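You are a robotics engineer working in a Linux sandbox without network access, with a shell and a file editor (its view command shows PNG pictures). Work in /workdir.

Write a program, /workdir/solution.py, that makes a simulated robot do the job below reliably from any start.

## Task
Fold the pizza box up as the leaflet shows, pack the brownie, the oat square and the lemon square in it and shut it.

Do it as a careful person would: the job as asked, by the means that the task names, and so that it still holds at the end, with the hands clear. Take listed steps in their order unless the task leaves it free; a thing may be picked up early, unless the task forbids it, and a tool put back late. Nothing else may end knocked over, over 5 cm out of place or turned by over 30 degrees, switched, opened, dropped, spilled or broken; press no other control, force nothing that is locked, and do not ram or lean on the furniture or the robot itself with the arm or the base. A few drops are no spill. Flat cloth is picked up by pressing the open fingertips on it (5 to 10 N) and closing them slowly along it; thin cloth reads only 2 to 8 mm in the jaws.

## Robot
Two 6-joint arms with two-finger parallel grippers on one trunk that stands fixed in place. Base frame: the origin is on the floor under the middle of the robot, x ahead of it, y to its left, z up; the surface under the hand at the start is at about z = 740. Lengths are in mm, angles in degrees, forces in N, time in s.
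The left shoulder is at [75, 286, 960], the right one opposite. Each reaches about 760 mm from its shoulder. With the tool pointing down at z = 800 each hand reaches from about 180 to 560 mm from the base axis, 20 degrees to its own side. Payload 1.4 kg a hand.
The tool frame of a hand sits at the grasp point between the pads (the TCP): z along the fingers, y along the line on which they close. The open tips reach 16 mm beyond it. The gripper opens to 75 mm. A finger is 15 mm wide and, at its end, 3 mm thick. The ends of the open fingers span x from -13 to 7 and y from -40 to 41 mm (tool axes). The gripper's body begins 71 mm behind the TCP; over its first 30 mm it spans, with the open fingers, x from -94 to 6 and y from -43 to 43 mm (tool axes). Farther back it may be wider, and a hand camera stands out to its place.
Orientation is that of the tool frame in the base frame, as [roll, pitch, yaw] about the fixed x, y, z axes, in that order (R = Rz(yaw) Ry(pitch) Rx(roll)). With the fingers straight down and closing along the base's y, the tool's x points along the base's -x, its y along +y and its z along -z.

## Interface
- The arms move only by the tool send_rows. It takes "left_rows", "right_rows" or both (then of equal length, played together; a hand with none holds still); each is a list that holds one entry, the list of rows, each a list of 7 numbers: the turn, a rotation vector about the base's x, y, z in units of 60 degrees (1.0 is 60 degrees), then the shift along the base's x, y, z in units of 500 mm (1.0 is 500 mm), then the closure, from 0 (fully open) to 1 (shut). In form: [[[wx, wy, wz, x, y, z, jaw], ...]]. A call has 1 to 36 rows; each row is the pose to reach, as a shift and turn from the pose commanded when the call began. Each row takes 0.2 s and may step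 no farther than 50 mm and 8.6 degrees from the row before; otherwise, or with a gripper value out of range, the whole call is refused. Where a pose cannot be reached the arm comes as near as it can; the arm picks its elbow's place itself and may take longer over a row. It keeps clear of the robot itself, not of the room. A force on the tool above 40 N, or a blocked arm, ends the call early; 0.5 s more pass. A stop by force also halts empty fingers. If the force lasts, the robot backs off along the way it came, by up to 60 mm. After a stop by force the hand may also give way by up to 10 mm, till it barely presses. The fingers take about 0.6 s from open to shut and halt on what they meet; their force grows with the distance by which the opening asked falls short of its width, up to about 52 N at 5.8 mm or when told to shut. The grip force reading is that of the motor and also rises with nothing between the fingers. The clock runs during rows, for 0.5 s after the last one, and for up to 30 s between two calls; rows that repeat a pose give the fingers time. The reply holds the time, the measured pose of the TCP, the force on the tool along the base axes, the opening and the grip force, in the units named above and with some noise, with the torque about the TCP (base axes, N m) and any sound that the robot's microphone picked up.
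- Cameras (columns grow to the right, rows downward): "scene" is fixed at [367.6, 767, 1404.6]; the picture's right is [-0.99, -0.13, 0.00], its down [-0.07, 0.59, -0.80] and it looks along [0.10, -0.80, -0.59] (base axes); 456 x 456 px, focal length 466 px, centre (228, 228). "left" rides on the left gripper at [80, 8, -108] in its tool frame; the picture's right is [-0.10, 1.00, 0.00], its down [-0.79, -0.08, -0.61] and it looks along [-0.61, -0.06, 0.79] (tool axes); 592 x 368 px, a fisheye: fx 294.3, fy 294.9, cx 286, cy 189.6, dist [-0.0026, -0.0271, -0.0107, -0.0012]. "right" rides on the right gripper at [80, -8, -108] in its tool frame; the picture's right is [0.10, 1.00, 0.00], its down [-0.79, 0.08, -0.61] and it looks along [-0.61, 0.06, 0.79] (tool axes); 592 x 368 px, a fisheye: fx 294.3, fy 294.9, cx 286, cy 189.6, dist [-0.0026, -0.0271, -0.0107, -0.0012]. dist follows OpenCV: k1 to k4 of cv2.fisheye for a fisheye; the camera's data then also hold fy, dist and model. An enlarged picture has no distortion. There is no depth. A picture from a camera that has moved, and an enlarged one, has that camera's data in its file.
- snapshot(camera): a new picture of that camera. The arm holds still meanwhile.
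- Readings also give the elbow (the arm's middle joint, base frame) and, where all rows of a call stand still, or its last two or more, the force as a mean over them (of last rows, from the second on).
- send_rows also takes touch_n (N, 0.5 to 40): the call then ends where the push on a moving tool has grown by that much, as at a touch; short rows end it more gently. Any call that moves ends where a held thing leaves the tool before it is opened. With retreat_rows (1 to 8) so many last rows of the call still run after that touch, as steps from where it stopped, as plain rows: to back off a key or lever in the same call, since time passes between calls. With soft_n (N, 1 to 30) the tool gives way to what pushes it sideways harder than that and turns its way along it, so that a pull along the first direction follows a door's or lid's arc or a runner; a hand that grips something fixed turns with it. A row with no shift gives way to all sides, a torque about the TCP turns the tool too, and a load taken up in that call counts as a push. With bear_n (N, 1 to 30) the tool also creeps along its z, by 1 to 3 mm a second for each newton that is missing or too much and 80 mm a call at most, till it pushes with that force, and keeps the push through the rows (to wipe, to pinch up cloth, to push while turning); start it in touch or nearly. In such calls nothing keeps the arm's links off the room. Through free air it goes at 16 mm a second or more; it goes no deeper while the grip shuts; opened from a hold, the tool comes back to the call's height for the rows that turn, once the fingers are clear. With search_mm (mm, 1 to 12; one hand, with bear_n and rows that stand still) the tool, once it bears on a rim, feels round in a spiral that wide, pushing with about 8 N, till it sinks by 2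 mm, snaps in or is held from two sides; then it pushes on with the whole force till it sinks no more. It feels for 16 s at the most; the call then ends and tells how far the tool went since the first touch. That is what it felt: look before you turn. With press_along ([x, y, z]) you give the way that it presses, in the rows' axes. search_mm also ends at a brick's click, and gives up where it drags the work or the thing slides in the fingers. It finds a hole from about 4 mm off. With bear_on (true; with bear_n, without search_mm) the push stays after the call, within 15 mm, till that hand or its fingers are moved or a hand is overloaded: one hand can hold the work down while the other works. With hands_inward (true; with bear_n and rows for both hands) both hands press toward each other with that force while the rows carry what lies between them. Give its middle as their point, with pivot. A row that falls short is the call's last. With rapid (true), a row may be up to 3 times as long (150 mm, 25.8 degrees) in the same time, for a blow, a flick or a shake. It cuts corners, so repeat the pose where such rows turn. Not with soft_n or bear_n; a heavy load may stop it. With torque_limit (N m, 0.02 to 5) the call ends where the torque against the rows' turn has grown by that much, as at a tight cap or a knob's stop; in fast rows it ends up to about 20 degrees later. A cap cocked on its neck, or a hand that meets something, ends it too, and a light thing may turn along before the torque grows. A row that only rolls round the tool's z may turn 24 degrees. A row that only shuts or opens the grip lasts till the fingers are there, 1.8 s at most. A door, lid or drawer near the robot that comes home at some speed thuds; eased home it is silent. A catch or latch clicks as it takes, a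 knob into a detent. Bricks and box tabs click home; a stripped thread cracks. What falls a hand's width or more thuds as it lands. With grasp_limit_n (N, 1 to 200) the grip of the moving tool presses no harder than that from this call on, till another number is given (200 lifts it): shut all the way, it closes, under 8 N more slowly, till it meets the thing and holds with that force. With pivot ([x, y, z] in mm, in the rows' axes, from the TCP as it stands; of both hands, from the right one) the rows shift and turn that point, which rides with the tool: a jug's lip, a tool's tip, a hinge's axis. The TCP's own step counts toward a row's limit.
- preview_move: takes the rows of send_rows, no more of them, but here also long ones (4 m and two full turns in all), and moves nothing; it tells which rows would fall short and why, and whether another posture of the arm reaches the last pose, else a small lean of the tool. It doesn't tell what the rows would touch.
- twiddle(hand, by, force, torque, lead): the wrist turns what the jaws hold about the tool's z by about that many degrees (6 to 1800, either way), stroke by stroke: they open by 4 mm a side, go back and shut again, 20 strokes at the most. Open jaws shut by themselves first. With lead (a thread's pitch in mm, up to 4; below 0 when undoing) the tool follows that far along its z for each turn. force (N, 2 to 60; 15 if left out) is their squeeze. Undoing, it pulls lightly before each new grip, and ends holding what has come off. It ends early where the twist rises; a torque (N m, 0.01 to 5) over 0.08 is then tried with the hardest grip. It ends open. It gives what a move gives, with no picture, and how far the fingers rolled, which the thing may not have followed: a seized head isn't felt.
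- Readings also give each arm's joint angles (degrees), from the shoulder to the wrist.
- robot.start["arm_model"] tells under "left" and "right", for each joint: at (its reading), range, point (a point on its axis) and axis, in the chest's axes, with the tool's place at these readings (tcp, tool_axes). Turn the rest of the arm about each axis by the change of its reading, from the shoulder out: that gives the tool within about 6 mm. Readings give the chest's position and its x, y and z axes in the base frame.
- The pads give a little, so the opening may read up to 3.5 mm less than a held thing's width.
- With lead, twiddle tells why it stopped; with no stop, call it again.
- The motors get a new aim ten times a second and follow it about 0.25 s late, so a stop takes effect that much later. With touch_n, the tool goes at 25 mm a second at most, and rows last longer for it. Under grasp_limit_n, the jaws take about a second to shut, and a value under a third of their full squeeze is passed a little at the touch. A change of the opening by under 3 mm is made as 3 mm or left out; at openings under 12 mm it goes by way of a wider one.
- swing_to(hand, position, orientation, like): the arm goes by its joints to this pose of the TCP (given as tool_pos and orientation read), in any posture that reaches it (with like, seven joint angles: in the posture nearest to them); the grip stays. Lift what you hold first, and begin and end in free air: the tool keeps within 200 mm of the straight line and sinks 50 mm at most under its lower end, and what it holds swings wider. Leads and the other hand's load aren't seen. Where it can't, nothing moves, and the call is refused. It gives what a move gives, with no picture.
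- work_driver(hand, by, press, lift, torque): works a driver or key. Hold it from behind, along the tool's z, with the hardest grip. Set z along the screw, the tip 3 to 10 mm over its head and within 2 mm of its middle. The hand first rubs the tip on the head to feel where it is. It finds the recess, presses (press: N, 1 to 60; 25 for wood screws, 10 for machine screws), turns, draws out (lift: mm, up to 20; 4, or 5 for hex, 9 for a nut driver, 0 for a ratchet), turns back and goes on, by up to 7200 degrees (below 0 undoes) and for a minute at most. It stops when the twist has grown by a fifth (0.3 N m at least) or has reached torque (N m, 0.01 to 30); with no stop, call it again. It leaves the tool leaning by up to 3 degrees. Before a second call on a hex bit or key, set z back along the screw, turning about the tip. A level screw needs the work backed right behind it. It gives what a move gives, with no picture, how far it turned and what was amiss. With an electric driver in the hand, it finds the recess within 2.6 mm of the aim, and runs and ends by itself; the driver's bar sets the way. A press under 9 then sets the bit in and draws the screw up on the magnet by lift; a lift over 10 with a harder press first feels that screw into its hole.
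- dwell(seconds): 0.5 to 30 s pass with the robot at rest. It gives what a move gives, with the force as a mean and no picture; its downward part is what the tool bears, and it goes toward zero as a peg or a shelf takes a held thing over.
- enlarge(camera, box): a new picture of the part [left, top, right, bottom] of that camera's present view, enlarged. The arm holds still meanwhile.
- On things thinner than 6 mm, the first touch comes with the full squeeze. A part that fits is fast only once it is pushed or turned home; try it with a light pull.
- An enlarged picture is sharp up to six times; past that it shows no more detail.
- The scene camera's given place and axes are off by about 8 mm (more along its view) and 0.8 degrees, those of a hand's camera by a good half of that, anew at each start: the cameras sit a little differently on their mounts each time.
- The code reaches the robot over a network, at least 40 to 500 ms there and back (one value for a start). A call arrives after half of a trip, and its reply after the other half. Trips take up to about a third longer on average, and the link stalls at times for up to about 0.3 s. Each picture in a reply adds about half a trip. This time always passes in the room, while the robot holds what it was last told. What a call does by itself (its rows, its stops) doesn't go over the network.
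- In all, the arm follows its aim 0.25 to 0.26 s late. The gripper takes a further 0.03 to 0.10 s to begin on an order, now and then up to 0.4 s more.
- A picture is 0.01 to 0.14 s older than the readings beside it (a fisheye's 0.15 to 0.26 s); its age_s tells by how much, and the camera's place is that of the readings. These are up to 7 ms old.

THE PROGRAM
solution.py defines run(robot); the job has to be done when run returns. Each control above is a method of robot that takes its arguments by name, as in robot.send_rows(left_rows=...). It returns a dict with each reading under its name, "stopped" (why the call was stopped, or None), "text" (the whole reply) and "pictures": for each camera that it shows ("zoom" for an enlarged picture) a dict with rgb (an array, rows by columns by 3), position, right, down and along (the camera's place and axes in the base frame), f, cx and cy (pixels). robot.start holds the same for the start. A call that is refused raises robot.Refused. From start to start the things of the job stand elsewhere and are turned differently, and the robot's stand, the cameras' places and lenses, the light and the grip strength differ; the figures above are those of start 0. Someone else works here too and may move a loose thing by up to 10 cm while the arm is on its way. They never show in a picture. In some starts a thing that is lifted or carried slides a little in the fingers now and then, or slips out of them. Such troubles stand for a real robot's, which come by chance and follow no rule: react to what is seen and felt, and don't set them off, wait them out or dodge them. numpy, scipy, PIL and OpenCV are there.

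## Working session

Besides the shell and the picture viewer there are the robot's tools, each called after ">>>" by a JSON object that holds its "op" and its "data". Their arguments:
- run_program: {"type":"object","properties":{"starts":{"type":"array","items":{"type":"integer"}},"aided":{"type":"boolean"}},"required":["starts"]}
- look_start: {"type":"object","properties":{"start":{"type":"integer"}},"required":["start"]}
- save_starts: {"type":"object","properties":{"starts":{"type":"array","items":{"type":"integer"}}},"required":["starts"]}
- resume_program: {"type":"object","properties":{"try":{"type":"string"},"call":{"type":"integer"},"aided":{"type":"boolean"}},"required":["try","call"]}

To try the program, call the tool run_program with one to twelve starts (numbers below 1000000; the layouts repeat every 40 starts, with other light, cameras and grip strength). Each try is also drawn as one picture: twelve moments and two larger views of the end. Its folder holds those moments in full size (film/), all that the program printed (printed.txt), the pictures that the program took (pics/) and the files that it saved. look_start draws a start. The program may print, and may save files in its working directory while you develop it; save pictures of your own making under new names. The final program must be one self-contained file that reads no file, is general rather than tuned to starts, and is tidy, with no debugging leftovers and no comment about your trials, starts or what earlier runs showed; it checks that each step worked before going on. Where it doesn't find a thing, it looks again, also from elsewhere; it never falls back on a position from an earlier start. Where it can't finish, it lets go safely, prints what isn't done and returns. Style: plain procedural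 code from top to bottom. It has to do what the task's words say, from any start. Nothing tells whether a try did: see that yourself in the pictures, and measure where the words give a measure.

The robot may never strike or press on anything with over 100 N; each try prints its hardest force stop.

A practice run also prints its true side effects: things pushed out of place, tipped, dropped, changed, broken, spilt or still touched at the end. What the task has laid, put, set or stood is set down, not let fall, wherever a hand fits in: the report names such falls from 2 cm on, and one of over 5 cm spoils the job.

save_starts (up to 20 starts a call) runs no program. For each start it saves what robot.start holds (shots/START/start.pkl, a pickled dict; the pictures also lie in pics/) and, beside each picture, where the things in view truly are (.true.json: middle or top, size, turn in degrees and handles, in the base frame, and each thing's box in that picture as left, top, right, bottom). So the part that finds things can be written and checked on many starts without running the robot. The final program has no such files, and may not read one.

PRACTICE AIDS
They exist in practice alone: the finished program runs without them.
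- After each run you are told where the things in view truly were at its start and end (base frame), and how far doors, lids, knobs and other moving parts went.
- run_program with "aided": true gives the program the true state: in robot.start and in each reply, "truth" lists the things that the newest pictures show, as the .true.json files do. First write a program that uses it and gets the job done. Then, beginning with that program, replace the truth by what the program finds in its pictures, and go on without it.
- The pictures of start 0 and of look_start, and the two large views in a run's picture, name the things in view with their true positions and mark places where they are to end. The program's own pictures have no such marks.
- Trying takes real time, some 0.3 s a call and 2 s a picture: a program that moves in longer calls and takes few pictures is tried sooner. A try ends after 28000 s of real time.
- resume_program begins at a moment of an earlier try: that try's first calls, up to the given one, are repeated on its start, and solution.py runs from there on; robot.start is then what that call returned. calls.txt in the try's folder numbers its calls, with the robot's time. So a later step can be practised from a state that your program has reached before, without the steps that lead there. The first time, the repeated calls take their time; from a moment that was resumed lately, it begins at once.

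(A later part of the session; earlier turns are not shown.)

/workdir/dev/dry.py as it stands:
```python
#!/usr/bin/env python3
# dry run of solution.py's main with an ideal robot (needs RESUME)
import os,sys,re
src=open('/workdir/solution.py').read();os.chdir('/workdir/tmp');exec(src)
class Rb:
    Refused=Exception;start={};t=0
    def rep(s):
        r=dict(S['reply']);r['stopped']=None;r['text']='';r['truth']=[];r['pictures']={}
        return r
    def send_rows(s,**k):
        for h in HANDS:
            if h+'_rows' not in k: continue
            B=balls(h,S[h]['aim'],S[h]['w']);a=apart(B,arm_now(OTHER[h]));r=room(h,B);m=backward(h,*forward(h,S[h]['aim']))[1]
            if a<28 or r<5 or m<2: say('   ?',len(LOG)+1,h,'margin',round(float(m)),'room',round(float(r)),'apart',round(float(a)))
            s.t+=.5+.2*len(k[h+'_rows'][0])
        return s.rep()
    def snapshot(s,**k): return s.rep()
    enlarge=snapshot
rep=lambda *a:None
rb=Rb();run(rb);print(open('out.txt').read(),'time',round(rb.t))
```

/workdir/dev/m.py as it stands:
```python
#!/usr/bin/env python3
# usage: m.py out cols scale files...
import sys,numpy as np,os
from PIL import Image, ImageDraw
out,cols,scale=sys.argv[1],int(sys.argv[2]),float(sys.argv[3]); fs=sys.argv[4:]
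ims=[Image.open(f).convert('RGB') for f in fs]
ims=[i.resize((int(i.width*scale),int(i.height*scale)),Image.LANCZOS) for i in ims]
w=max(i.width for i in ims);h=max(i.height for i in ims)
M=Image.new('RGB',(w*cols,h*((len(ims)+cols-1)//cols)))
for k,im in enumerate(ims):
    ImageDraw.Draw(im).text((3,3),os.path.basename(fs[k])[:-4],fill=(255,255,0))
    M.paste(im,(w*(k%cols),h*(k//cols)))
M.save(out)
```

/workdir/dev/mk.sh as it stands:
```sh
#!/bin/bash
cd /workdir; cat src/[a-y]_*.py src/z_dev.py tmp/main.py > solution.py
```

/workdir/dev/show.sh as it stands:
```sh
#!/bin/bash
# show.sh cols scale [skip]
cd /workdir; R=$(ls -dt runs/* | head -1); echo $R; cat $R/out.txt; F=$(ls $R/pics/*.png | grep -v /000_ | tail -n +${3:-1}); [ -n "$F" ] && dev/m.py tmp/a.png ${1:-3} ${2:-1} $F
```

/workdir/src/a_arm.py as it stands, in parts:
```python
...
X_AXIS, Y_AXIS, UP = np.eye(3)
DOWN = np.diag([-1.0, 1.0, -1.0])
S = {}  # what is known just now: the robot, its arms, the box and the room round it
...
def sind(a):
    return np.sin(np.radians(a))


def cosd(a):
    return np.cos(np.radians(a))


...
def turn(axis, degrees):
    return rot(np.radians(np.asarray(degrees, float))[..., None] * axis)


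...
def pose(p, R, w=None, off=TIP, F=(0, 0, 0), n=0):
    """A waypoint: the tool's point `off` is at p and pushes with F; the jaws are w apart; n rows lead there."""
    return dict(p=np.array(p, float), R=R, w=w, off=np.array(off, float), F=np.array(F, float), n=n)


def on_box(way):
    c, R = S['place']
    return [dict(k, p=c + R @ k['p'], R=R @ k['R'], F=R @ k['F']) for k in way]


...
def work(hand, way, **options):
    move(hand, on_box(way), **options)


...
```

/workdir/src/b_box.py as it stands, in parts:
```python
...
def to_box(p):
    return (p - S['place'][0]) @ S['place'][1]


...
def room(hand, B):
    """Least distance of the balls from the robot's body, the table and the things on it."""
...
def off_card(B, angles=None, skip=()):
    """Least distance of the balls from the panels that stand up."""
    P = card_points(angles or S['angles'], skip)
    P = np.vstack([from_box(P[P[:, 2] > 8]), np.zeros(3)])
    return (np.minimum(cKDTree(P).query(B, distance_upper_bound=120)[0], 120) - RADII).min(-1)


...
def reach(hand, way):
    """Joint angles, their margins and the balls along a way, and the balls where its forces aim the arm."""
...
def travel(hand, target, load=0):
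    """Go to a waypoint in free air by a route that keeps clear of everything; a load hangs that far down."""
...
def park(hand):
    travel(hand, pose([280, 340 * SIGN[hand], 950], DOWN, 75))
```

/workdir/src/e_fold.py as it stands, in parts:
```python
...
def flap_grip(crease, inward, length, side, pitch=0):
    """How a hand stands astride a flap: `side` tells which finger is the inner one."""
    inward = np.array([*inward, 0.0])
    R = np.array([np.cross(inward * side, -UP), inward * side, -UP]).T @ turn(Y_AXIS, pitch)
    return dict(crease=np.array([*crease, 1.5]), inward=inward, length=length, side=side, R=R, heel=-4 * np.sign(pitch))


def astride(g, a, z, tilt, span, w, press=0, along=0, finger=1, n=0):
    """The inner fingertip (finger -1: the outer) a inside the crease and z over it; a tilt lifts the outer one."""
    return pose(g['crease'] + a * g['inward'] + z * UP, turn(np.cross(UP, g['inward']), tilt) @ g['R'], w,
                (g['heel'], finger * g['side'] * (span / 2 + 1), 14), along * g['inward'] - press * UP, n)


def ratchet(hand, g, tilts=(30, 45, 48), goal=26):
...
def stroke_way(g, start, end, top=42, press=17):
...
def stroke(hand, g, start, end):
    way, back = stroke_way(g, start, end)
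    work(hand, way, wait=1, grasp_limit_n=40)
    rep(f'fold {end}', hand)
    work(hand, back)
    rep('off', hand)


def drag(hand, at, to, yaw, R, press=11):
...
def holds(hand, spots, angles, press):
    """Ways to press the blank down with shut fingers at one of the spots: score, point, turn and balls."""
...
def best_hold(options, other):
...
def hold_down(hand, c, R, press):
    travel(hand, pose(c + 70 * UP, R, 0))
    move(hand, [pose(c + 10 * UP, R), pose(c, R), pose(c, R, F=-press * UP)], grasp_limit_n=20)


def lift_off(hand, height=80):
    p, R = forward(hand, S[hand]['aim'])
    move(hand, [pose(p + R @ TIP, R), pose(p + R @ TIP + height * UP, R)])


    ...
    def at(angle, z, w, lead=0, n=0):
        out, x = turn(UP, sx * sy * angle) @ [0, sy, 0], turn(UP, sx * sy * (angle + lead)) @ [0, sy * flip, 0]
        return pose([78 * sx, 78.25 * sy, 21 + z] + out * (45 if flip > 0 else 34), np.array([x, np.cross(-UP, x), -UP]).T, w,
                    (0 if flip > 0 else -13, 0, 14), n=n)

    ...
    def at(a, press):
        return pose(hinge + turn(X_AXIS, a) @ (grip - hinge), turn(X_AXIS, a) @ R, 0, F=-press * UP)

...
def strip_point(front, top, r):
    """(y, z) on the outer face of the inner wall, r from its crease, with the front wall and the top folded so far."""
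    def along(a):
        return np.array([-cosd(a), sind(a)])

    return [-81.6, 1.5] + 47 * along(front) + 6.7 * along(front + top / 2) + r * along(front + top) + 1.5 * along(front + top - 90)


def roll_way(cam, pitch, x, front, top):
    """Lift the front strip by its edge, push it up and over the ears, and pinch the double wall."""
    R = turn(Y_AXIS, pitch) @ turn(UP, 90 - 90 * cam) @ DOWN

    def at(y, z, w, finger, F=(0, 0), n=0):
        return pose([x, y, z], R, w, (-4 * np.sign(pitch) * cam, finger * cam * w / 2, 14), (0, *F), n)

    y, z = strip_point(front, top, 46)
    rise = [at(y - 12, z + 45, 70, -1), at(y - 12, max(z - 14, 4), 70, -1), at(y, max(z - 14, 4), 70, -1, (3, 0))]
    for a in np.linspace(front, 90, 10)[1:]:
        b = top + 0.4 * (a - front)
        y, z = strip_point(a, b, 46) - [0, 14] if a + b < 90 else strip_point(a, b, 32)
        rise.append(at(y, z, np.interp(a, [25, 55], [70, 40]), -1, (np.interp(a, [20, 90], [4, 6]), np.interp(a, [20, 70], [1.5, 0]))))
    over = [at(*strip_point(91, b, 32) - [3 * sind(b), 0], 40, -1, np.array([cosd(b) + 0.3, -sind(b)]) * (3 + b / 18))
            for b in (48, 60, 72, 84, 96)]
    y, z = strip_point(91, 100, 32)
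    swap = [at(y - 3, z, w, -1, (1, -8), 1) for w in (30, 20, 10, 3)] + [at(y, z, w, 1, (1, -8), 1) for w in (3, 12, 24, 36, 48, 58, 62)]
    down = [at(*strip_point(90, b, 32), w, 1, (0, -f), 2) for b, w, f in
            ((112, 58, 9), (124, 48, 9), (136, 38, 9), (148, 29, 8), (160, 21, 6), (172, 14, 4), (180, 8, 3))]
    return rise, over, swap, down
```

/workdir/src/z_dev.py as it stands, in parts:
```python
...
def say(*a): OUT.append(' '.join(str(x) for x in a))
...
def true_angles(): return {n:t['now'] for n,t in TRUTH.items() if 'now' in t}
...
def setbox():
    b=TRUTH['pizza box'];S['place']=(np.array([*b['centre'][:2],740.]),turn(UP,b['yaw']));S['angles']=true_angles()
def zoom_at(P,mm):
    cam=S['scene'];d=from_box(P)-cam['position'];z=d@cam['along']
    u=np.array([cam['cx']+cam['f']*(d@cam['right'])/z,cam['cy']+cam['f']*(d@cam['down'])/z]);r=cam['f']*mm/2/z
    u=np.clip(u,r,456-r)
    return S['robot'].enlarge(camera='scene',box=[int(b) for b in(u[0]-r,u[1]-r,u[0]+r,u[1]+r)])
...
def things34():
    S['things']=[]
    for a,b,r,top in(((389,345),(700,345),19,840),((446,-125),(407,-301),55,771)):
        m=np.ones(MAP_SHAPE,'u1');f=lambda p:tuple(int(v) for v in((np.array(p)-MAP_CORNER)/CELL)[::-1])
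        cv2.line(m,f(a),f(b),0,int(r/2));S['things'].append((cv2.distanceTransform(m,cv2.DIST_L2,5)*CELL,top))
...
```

View /workdir/tmp/a.png

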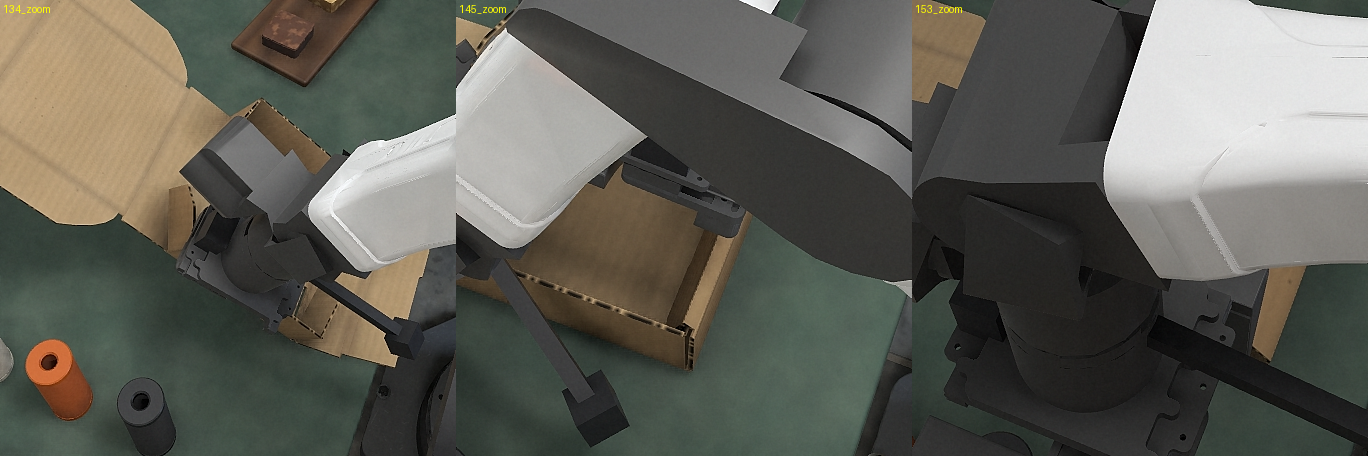

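```bash
cd /workdir && python3 - <<'E'
s=open('src/e_fold.py').read()
a=s.index("    y, z = strip_point(front, top, 46)\n")
s=s[:a]+'''    def against(a, b):
        return strip_point(a, b, 46) - [0, 14] if a + b < 90 else strip_point(a, b, 32)

    y, z = against(front, top)
    rise = [at(y - 12, z + 55, 70, -1), at(y - 12, max(z, 4), 70, -1), at(y, max(z, 4), 70, -1, (2.5, 0))]
    for a in np.linspace(front, 86, 9)[1:]:
        rise.append(at(*against(a, top + 0.35 * (a - front)), np.interp(a, [25, 55, 86], [70, 40, 20]), -1,
                       (np.interp(a, [20, 90], [3, 3.5]), np.interp(a, [20, 70], [1.5, 0]))))
    rise += [at(*against(65, 20), 20, -1, (1, 0)), at(*against(42, 10), 20, -1), at(*against(42, 10) + [0, 45], 4, -1)]
    over = [at(*against(42, 10) + [-12, 40], 4, 1), at(*against(42, 10) + [-12, 0], 4, 1)]
    over += [at(*against(a, b) - [5, 0], w, 1, (f, 0)) for a, b, w, f in ((55, 15, 8, 1), (68, 20, 24, 2), (80, 26, 40, 3), (90, 34, 56, 4))]
    over += [at(*strip_point(90, b, 32) - [4 * cosd(b), 0], 62, 1, np.array([cosd(b) + 0.1, -sind(b)]) * (2.5 + b / 18))
             for b in (48, 60, 72, 84, 96)]
    down = [at(*strip_point(90, b, 32), w, 1, (-g, -f), 2) for b, w, g, f in
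            ((110, 62, 2, 8), (124, 56, 3, 8), (136, 42, 2, 8), (148, 30, 0, 7), (160, 21, 0, 5), (172, 14, 0, 4), (180, 8, 0, 3))]
    return rise, over, down


'''
open('src/e_fold.py','w').write(s)
E
cat > tmp/main.py <<'E'
RESUME=('033_start34',95)
def flap(name,crease,inward,L,shifts):
    best=(-99,);t=np.cross(UP,[*inward,0])[:2]
    for side in(1,-1):
      for pitch in(0,12,-12,24,-24):
        for sh in shifts:
            g=flap_grip(np.array(crease)+t*sh,inward,L,side,pitch);g['names']=[name]
            way=[astride(g,13,60,-4.5,L+16,L+16),astride(g,13,1.5,-4.5,L+16,L+16,17),astride(g,4,1.5,48,L,L,17)]+stroke_way(g,39,115)[0]+stroke_way(g,72,160)[0]
            Q,m,B,_=reach('left',on_box(way));sc=min(m.min()*4,room('left',B).min()*2,off_card(B,None,[name]).min()*3,24)-abs(pitch)/3-abs(sh)/5
            if sc>best[0]: best=(sc,g,side,pitch,sh,m.min())
    say(name,best[0],best[2:]);g=best[1]
    ratchet('left',g);setbox()
    for end in(115,132,160): stroke('left',g,true_angles()[name],end);setbox()
def main():
    things34();setbox()
    A=S['angles'];best=(-99,)
    H=holds('left',[(x,y) for x in(-35,-20,0,20) for y in(10,30,50)],A,20)
    for pitch in(10,22,35):
      for x in(10,35):
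        ways=roll_way(-1,pitch,x,A['front wall'],A['wall top']+A['inner wall'])
        Q,m,B,_=reach('right',on_box(sum(ways,[])));hs,c,R=best_hold(H,B[8::2]);sc=min(m.min()*4,room('right',B).min()*2,hs)-pitch/10-x/20
        if sc>best[0]: best=(sc,ways,c,R,pitch,x)
    sc,ways,c,R,pitch,x=best
    say('roll',sc,pitch,x,to_box(c),R[:,2])
    hold_down('left',c,R,20);travel('right',on_box(ways[0])[0])
    work('right',ways[0][1:11],grasp_limit_n=200);rep('rise','right')
    work('right',ways[0][11:]);rep('back','right')
    work('right',ways[1][:6]);rep('up','right')
    work('right',ways[1][6:]);rep('over','right')
    work('right',ways[2][:3]);rep('down','right')
    work('right',ways[2][3:]);rep('down','right')
    k=ways[2][-1];work('right',[dict(k,w=0,n=3)]);rep('pinch','right')
    work('right',[dict(k,w=35,F=np.zeros(3),n=3),dict(k,w=35,F=np.zeros(3),p=k['p']+70*UP)]);rep('off','right')
    park('right');lift_off('left');setbox()
    if S['angles']['inner wall']<75 and S['robot'].start: return
    drag('left',(0,40),(256,160),-90,turn(UP,90)@DOWN)
    if not S['robot'].start: S['place']=(np.array([256,160,740.]),turn(UP,-90));globals()['setbox']=lambda:0
    flap('lid flap',(0,280.4),(0,-1),38.1,(0,-20,20))
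    flap('right lid wing',(72,212),(-1,0),37.8,(0,-15,15))
    flap('left lid wing',(-72,212),(1,0),37.8,(0,-15,15))
    travel('left',pose([230,420,1050],DOWN,75));zoom_at((0,100,20),450);rep('end')
E
dev/mk.sh; time python3 dev/dry.py
```

```text
roll 32.64409027946152 35 10 [ 0. 50.  3.] [-0.  -0.5 -0.9]
lid flap 16.974978663883803 (1, 12, 0, np.float64(7.552237009235029))
   ? 137 left margin 20 room 1 apart 382
   ? 139 left margin 20 room -1 apart 382
right lid wing 21.0 (1, 0, 15, np.float64(11.633395592749594))
   ? 168 left margin 47 room 4 apart 422
   ? 170 left margin 47 room 2 apart 429
left lid wing 21.0 (-1, 0, -15, np.float64(8.10955597835521))
   ? 199 left margin 10 room 4 apart 358
   ? 201 left margin 9 room 2 apart 355
Traceback (most recent call last):
  File "<string>", line 695, in run
  File "<string>", line 742, in main
  File "<string>", line 388, in travel
Setback: a pose is beyond the left arm

 time 291
real	0m5.882s
user	0m6.512s
sys	0m0.893s
```

```bash
cd /workdir && sed -i "s/travel('left',pose(\[230,420,1050\],DOWN,75));zoom_at((0,100,20),450)/travel('left',pose([300,180,930],DOWN,75));S['robot'].snapshot(camera='left')/" tmp/main.py && dev/mk.sh; python3 dev/dry.py | tail -2
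```

```text
   ? 201 left margin 9 room 2 apart 355
 time 293
```

>>> {"op": "resume_program", "data": {"try": "033_start34", "call": 95, "aided": true}}

```text
start 34: the program ran to its end; ended at 322 s after 8 calls; force stops 0; side effects: bake box is still touched; bake box front is still touched; bake box inner is still touched; picture: runs/034_start34/film.png
truly, at the start (base frame, mm): pizza box middle [347.0, 99.0, 741.0], turned -90.0 degrees; brownie middle [446.0, -125.0, 761.0], turned 171.0 degrees; pizza box inside top [348.0, 99.0, 743.0], turned -90.0 degrees; oat square middle [426.0, -213.0, 761.0], turned 161.0 degrees; lemon square middle [407.0, -301.0, 761.0], turned 170.0 degrees; pizza box right front ear middle [239.0, -1.0, 741.0], turned to -0.0 degrees (shut 90.0, open 0.0); pizza box front wall middle [241.0, 99.0, 741.0], turned to -0.0 degrees (shut 90.0, open 0.0); pizza box wall top middle [215.0, 99.0, 741.0], turned to -0.0 degrees (shut 90.0, open 0.0); pizza box right side middle [347.0, -2.0, 741.0], turned to 0.0 degrees (shut 90.0, open 0.0); pizza box inner wall middle [188.0, 99.0, 741.0], turned to -0.0 degrees (shut 90.0, open 0.0); pizza box left front ear middle [239.0, 199.0, 741.0], turned to -0.0 degrees (shut 90.0, open 0.0); pizza box left side middle [347.0, 199.0, 741.0], turned to 0.0 degrees (shut 90.0, open 0.0); pizza box right back ear middle [451.0, -1.0, 741.0], turned to 0.0 degrees (shut 90.0, open 0.0); pizza box back wall middle [452.0, 99.0, 741.0], turned to -0.0 degrees (shut 90.0, open 0.0); serving board middle [426.0, -213.0, 746.0], turned 167.0 degrees; pizza box left back ear middle [451.0, 199.0, 741.0], turned to 0.0 degrees (shut 90.0, open 0.0)
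truly, at the end (base frame, mm): pizza box middle [396.0, 142.0, 742.0], turned -88.0 degrees; brownie middle [446.0, -125.0, 761.0], turned 171.0 degrees; pizza box inside top [398.0, 142.0, 743.0], turned -88.0 degrees; oat square middle [426.0, -213.0, 761.0], turned 161.0 degrees; lemon square middle [407.0, -301.0, 761.0], turned 170.0 degrees; pizza box right front ear middle [314.0, 83.0, 772.0], turned to 77.1 degrees (shut 90.0, open 0.0); pizza box front wall middle [302.0, 138.0, 761.0], turned to 56.6 degrees (shut 90.0, open 0.0); pizza box wall top middle [288.0, 138.0, 784.0], turned to 11.1 degrees (shut 90.0, open 0.0); pizza box inner wall middle [284.0, 138.0, 810.0], turned to 16.3 degrees (shut 90.0, open 0.0); pizza box back wall middle [501.0, 146.0, 742.0], turned to 0.1 degrees (shut 90.0, open 0.0); pizza box left back ear middle [485.0, 206.0, 770.0], turned to 60.8 degrees (shut 90.0, open 0.0); pizza box right back ear middle [484.0, 86.0, 771.0], turned to 72.9 degrees (shut 90.0, open 0.0); pizza box left side middle [393.0, 225.0, 764.0], turned to 74.4 degrees (shut 90.0, open 0.0); pizza box left front ear middle [310.0, 194.0, 772.0], turned to 77.8 degrees (shut 90.0, open 0.0); pizza box right side middle [399.0, 59.0, 764.0], turned to 73.3 degrees (shut 90.0, open 0.0); pizza box lid middle [601.0, 150.0, 742.0], turned to -0.1 degrees (shut 90.0, open 0.0)
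truly, parts that move: pizza box right front ear turns from 90 (shut) to 0 (open) degrees: -0 at the start, -0 to 94.8 on the way, 77.1 at the end; pizza box front wall turns from 90 (shut) to 0 (open) degrees: -0 at the start, -0 to 91.6 on the way, 56.6 at the end; pizza box wall top turns from 90 (shut) to 0 (open) degrees: -0 at the start, -0 to 11.1 on the way, 11.1 at the end; pizza box right side turns from 90 (shut) to 0 (open) degrees: 0 at the start, 0 to 84.1 on the way, 73.3 at the end; pizza box inner wall turns from 90 (shut) to 0 (open) degrees: -0 at the start, -0.2 to 16.3 on the way, 16.3 at the end; pizza box left front ear turns from 90 (shut) to 0 (open) degrees: -0 at the start, -0 to 95.7 on the way, 77.8 at the end; pizza box left side turns from 90 (shut) to 0 (open) degrees: 0 at the start, 0 to 86.3 on the way, 74.4 at the end; pizza box right back ear turns from 90 (shut) to 0 (open) degrees: 0 at the start, 0 to 72.9 on the way, 72.9 at the end
```

```bash
cd /workdir && dev/show.sh 3 1 | cut -c1-210
```

```text
runs/034_start34
roll 32.64409027946152 35 10 [ 0. 50.  3.] [-0.  -0.5 -0.9]
99 rise r 10,-73,85 e2,8,1 F0,2,1 w20.7 | 398,146,-89 fw92 iw8 lbe61 lfe96 ls77 rbe73 rfe95 rs75 wt10
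100 back r 10,-151,104 e3,27,-14 F5,-6,10 w5.2 | 397,143,-88 t5 bw5 fw51 iw14 lfe76 rfe75 wt7
101 up r 10,-68,82 e-1,23,9 F-0,1,-1 w55.9 | 395,142,-87 fw74 iw8 lfe84 ls75 rfe84 wt4
102 over r 10,-44,51 e27,-21,-36 F-0,1,-3 w61.8 | 395,142,-87 fw62 lfe80 rfe80
!! 103 stopped in row 6 (right hand): the held thing left the tool; the commanded pose is now the measured one
**options)
    ~~~~^^^^^^^^^^^^^^^^^^^^^^^^^^^^^^^^^^^^^^^^^^^^^^^^^^^^^^^^^^^^^^^^^^^^^^^^^^^^
  File "solution.py", line 179, in send
    raise Setback(reply['stopped'] or 'the %s arm fell short' % hand)
<run_path>.Setback: stopped in row 6 (right hand): the held thing left the tool; the commanded pose is now the measured one

ls: cannot access 'runs/034_start34/pics/*.png': No such file or directory
```

```bash
cd /workdir && python3 - <<'E'
s=open('src/e_fold.py').read()
s=s.replace("np.interp(a, [25, 55, 86], [70, 40, 20])","np.interp(a, [25, 60], [70, 45])")
s=s.replace("rise += [at(*against(65, 20), 20, -1, (1, 0)), at(*against(42, 10), 20, -1), at(*against(42, 10) + [0, 45], 4, -1)]","rise += [at(*against(65, 18), 45, -1), at(*against(42, 6), 45, -1), at(*against(42, 6) + [0, 55], 45, -1)]")
s=s.replace("over = [at(*against(42, 10) + [-12, 40], 4, 1), at(*against(42, 10) + [-12, 0], 4, 1)]","over = [at(*against(42, 6) + [-14, 55], 4, 1, n=4), at(*against(42, 6) + [-14, 0], 4, 1)]")
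open('src/e_fold.py','w').write(s)
E
dev/mk.sh; python3 dev/dry.py | head -3
```

```text
roll 32.56428048247432 35 35 [-20.  30.   3.] [-0.1 -0.2 -1. ]
lid flap 16.974978663883803 (1, 12, 0, np.float64(7.552237009235029))
   ? 137 left margin 20 room 1 apart 382
```

>>> {"op": "resume_program", "data": {"try": "033_start34", "call": 95, "aided": true}}

```text
start 34: the program ran to its end; ended at 333 s after 13 calls; force stops 0; side effects: none; picture: runs/035_start34/film.png
truly, at the start (base frame, mm): pizza box middle [347.0, 99.0, 741.0], turned -90.0 degrees; brownie middle [446.0, -125.0, 761.0], turned 171.0 degrees; pizza box inside top [348.0, 99.0, 743.0], turned -90.0 degrees; oat square middle [426.0, -213.0, 761.0], turned 161.0 degrees; lemon square middle [407.0, -301.0, 761.0], turned 170.0 degrees; pizza box right front ear middle [239.0, -1.0, 741.0], turned to -0.0 degrees (shut 90.0, open 0.0); pizza box front wall middle [241.0, 99.0, 741.0], turned to -0.0 degrees (shut 90.0, open 0.0); pizza box wall top middle [215.0, 99.0, 741.0], turned to -0.0 degrees (shut 90.0, open 0.0); pizza box right side middle [347.0, -2.0, 741.0], turned to 0.0 degrees (shut 90.0, open 0.0); pizza box inner wall middle [188.0, 99.0, 741.0], turned to -0.0 degrees (shut 90.0, open 0.0); pizza box left front ear middle [239.0, 199.0, 741.0], turned to -0.0 degrees (shut 90.0, open 0.0); pizza box left side middle [347.0, 199.0, 741.0], turned to 0.0 degrees (shut 90.0, open 0.0); pizza box right back ear middle [451.0, -1.0, 741.0], turned to 0.0 degrees (shut 90.0, open 0.0); pizza box back wall middle [452.0, 99.0, 741.0], turned to -0.0 degrees (shut 90.0, open 0.0); serving board middle [426.0, -213.0, 746.0], turned 167.0 degrees; pizza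 box left back ear middle [451.0, 199.0, 741.0], turned to 0.0 degrees (shut 90.0, open 0.0)
truly, at the end (base frame, mm): pizza box middle [398.0, 146.0, 741.0], turned -89.0 degrees; brownie middle [446.0, -125.0, 761.0], turned 171.0 degrees; pizza box inside top [400.0, 146.0, 743.0], turned -89.0 degrees; oat square middle [426.0, -213.0, 761.0], turned 161.0 degrees; lemon square middle [407.0, -301.0, 761.0], turned 170.0 degrees; pizza box left back ear middle [489.0, 203.0, 767.0], turned to 60.8 degrees (shut 90.0, open 0.0); pizza box left side middle [397.0, 225.0, 765.0], turned to 84.1 degrees (shut 90.0, open 0.0); pizza box right back ear middle [485.0, 93.0, 768.0], turned to 72.8 degrees (shut 90.0, open 0.0); pizza box back wall middle [504.0, 147.0, 742.0], turned to 0.2 degrees (shut 90.0, open 0.0); pizza box right side middle [399.0, 67.0, 765.0], turned to 83.9 degrees (shut 90.0, open 0.0); pizza box inner wall middle [311.0, 145.0, 791.0], turned to 63.0 degrees (shut 90.0, open 0.0); pizza box left front ear middle [316.0, 195.0, 768.0], turned to 82.5 degrees (shut 90.0, open 0.0); pizza box right front ear middle [317.0, 95.0, 768.0], turned to 82.3 degrees (shut 90.0, open 0.0); pizza box front wall middle [302.0, 145.0, 760.0], turned to 50.8 degrees (shut 90.0, open 0.0); pizza box wall top middle [288.0, 144.0, 781.0], turned to 49.8 degrees (shut 90.0, open 0.0); carbon cartridge middle [389.0, 345.0, 790.0], turned -90.0 degrees
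truly, parts that move: pizza box right front ear turns from 90 (shut) to 0 (open) degrees: -0 at the start, -0 to 118.3 on the way, 82.3 at the end; pizza box front wall turns from 90 (shut) to 0 (open) degrees: -0 at the start, -0 to 95.1 on the way, 50.8 at the end; pizza box wall top turns from 90 (shut) to 0 (open) degrees: -0 at the start, -0 to 97.4 on the way, 49.8 at the end; pizza box right side turns from 90 (shut) to 0 (open) degrees: 0 at the start, 0 to 90 on the way, 83.9 at the end; pizza box inner wall turns from 90 (shut) to 0 (open) degrees: -0 at the start, -0.2 to 108.6 on the way, 63 at the end; pizza box left front ear turns from 90 (shut) to 0 (open) degrees: -0 at the start, -0 to 118.3 on the way, 82.5 at the end; pizza box left side turns from 90 (shut) to 0 (open) degrees: 0 at the start, 0 to 90 on the way, 84.1 at the end; pizza box right back ear turns from 90 (shut) to 0 (open) degrees: 0 at the start, 0 to 72.9 on the way, 72.8 at the end
```

```bash
cd /workdir && dev/show.sh 3 1 | cut -c1-210
```

```text
runs/035_start34
roll 32.56428048247432 35 35 [-20.  30.   3.] [-0.1 -0.2 -1. ]
99 rise r 35,-73,85 e1,9,0 F1,2,2 w45.1 | 398,146,-89 fw92 iw9 lbe61 lfe98 ls77 rbe73 rfe96 rs75 wt11
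100 back r 35,-153,112 e0,0,-0 F0,0,-0 w45.1 | 398,146,-89 fw44 iw1 lfe74 rfe72 wt1
101 up r 35,-68,82 e1,8,2 F-0,3,-0 w55.1 | 398,146,-89 fw95 iw10 lfe110 ls75 rfe108 wt13
102 over r 35,-44,51 e2,-2,7 F-3,2,-12 w62.2 | 398,146,-89 iw18 lfe118 ls78 rfe118 rs78 wt53
103 down r 35,-52,29 e8,-10,-18 F1,-2,-4 w42.5 | 398,146,-89 fw90 iw59 lfe90 ls90 rfe90 rs90 wt97
104 down r 35,-73,17 e9,-3,-5 F-3,1,-7 w9.2 | 398,146,-89 iw108 wt72
105 pinch r 35,-73,17 e8,-4,-5 F-3,1,-7 w8.5 | 398,146,-89 
106 off r 35,-73,87 e-0,4,2 F0,-1,1 w35.5 | 398,146,-89 wt70
ls: cannot access 'runs/035_start34/pics/*.png': No such file or directory
```

```bash
cd /workdir && ls -la src dev tmp | head -100 && wc -l src/*.py tmp/main.py
```

```text
dev:
total 84
drwxr-xr-x 2 agent agent 4096 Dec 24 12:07 .
drwxr-xr-x 9 agent agent 4096 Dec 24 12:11 ..
-rwxr-xr-x 1 agent agent  914 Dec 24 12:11 dry.py
-rw-r--r-- 1 agent agent 4188 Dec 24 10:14 flatfit.py
-rw-r--r-- 1 agent agent 1764 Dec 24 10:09 k1.py
-rw-r--r-- 1 agent agent 7459 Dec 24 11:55 k2.py
-rw-r--r-- 1 agent agent 2647 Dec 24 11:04 k3.py
-rw-r--r-- 1 agent agent  855 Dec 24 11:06 k4.py
-rw-r--r-- 1 agent agent 2957 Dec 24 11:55 k5.py
-rw-r--r-- 1 agent agent 6410 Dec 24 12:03 k6.py
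-rw-r--r-- 1 agent agent 6340 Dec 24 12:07 k7.py
-rw-r--r-- 1 agent agent  879 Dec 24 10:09 kin.py
-rw-r--r-- 1 agent agent 2142 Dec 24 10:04 lib0.py
-rwxr-xr-x 1 agent agent  606 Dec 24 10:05 m.py
-rwxr-xr-x 1 agent agent   83 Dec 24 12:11 mk.sh
-rwxr-xr-x 1 agent agent  219 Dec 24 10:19 show.sh
-rw-r--r-- 1 agent agent  883 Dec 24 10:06 vis0.py

src:
total 48
drwxr-xr-x 2 agent agent  4096 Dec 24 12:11 .
drwxr-xr-x 9 agent agent  4096 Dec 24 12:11 ..
-rw-r--r-- 1 agent agent  9272 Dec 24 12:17 a_arm.py
-rw-r--r-- 1 agent agent  8988 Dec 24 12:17 b_box.py
-rw-r--r-- 1 agent agent 10815 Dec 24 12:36 e_fold.py
-rw-r--r-- 1 agent agent  3849 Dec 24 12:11 z_dev.py

tmp:
total 105852
drwxr-xr-x 2 agent agent     4096 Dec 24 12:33 .
drwxr-xr-x 9 agent agent     4096 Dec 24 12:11 ..
-rw-r--r-- 1 agent agent   806119 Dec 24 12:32 a.png
-rw-r--r-- 1 agent agent  1607901 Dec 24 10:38 b.png
-rw-r--r-- 1 agent agent    97275 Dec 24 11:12 bd.pkl
-rw-r--r-- 1 agent agent     2204 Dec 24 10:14 cal.py
-rw-r--r-- 1 agent agent 88756507 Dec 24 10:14 flat.pkl
-rw-r--r-- 1 agent agent   140919 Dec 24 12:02 lay.pkl
-rw-r--r-- 1 agent agent     1615 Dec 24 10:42 lay.py
-rw-r--r-- 1 agent agent  1269140 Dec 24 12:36 log.pkl
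-rw-r--r-- 1 agent agent     2438 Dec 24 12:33 main.py
-rw-r--r-- 1 agent agent      660 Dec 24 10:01 montage.py
-rw-r--r-- 1 agent agent  2579507 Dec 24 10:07 ortho.png
-rw-r--r-- 1 agent agent      504 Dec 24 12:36 out.txt
-rw-r--r-- 1 agent agent  3856661 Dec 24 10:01 scene0.png
-rw-r--r-- 1 agent agent  3952658 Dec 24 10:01 scene12.png
-rw-r--r-- 1 agent agent  3904434 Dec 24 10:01 scene24.png
-rw-r--r-- 1 agent agent  1327339 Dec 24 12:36 state.pkl
-rw-r--r-- 1 agent agent      850 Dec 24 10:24 stiff.py
-rw-r--r-- 1 agent agent      799 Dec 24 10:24 stiff2.py
-rw-r--r-- 1 agent agent      828 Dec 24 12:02 t1.py
-rw-r--r-- 1 agent agent      899 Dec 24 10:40 t2.py
-rw-r--r-- 1 agent agent      417 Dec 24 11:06 t3.py
-rw-r--r-- 1 agent agent     1143 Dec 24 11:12 t4.py
-rw-r--r-- 1 agent agent     2892 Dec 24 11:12 t5.py
-rw-r--r-- 1 agent agent      965 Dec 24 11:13 t6.py
-rw-r--r-- 1 agent agent      400 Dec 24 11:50 t7.py
  231 src/a_arm.py
  185 src/b_box.py
  219 src/e_fold.py
   66 src/z_dev.py
   41 tmp/main.py
  742 total
```

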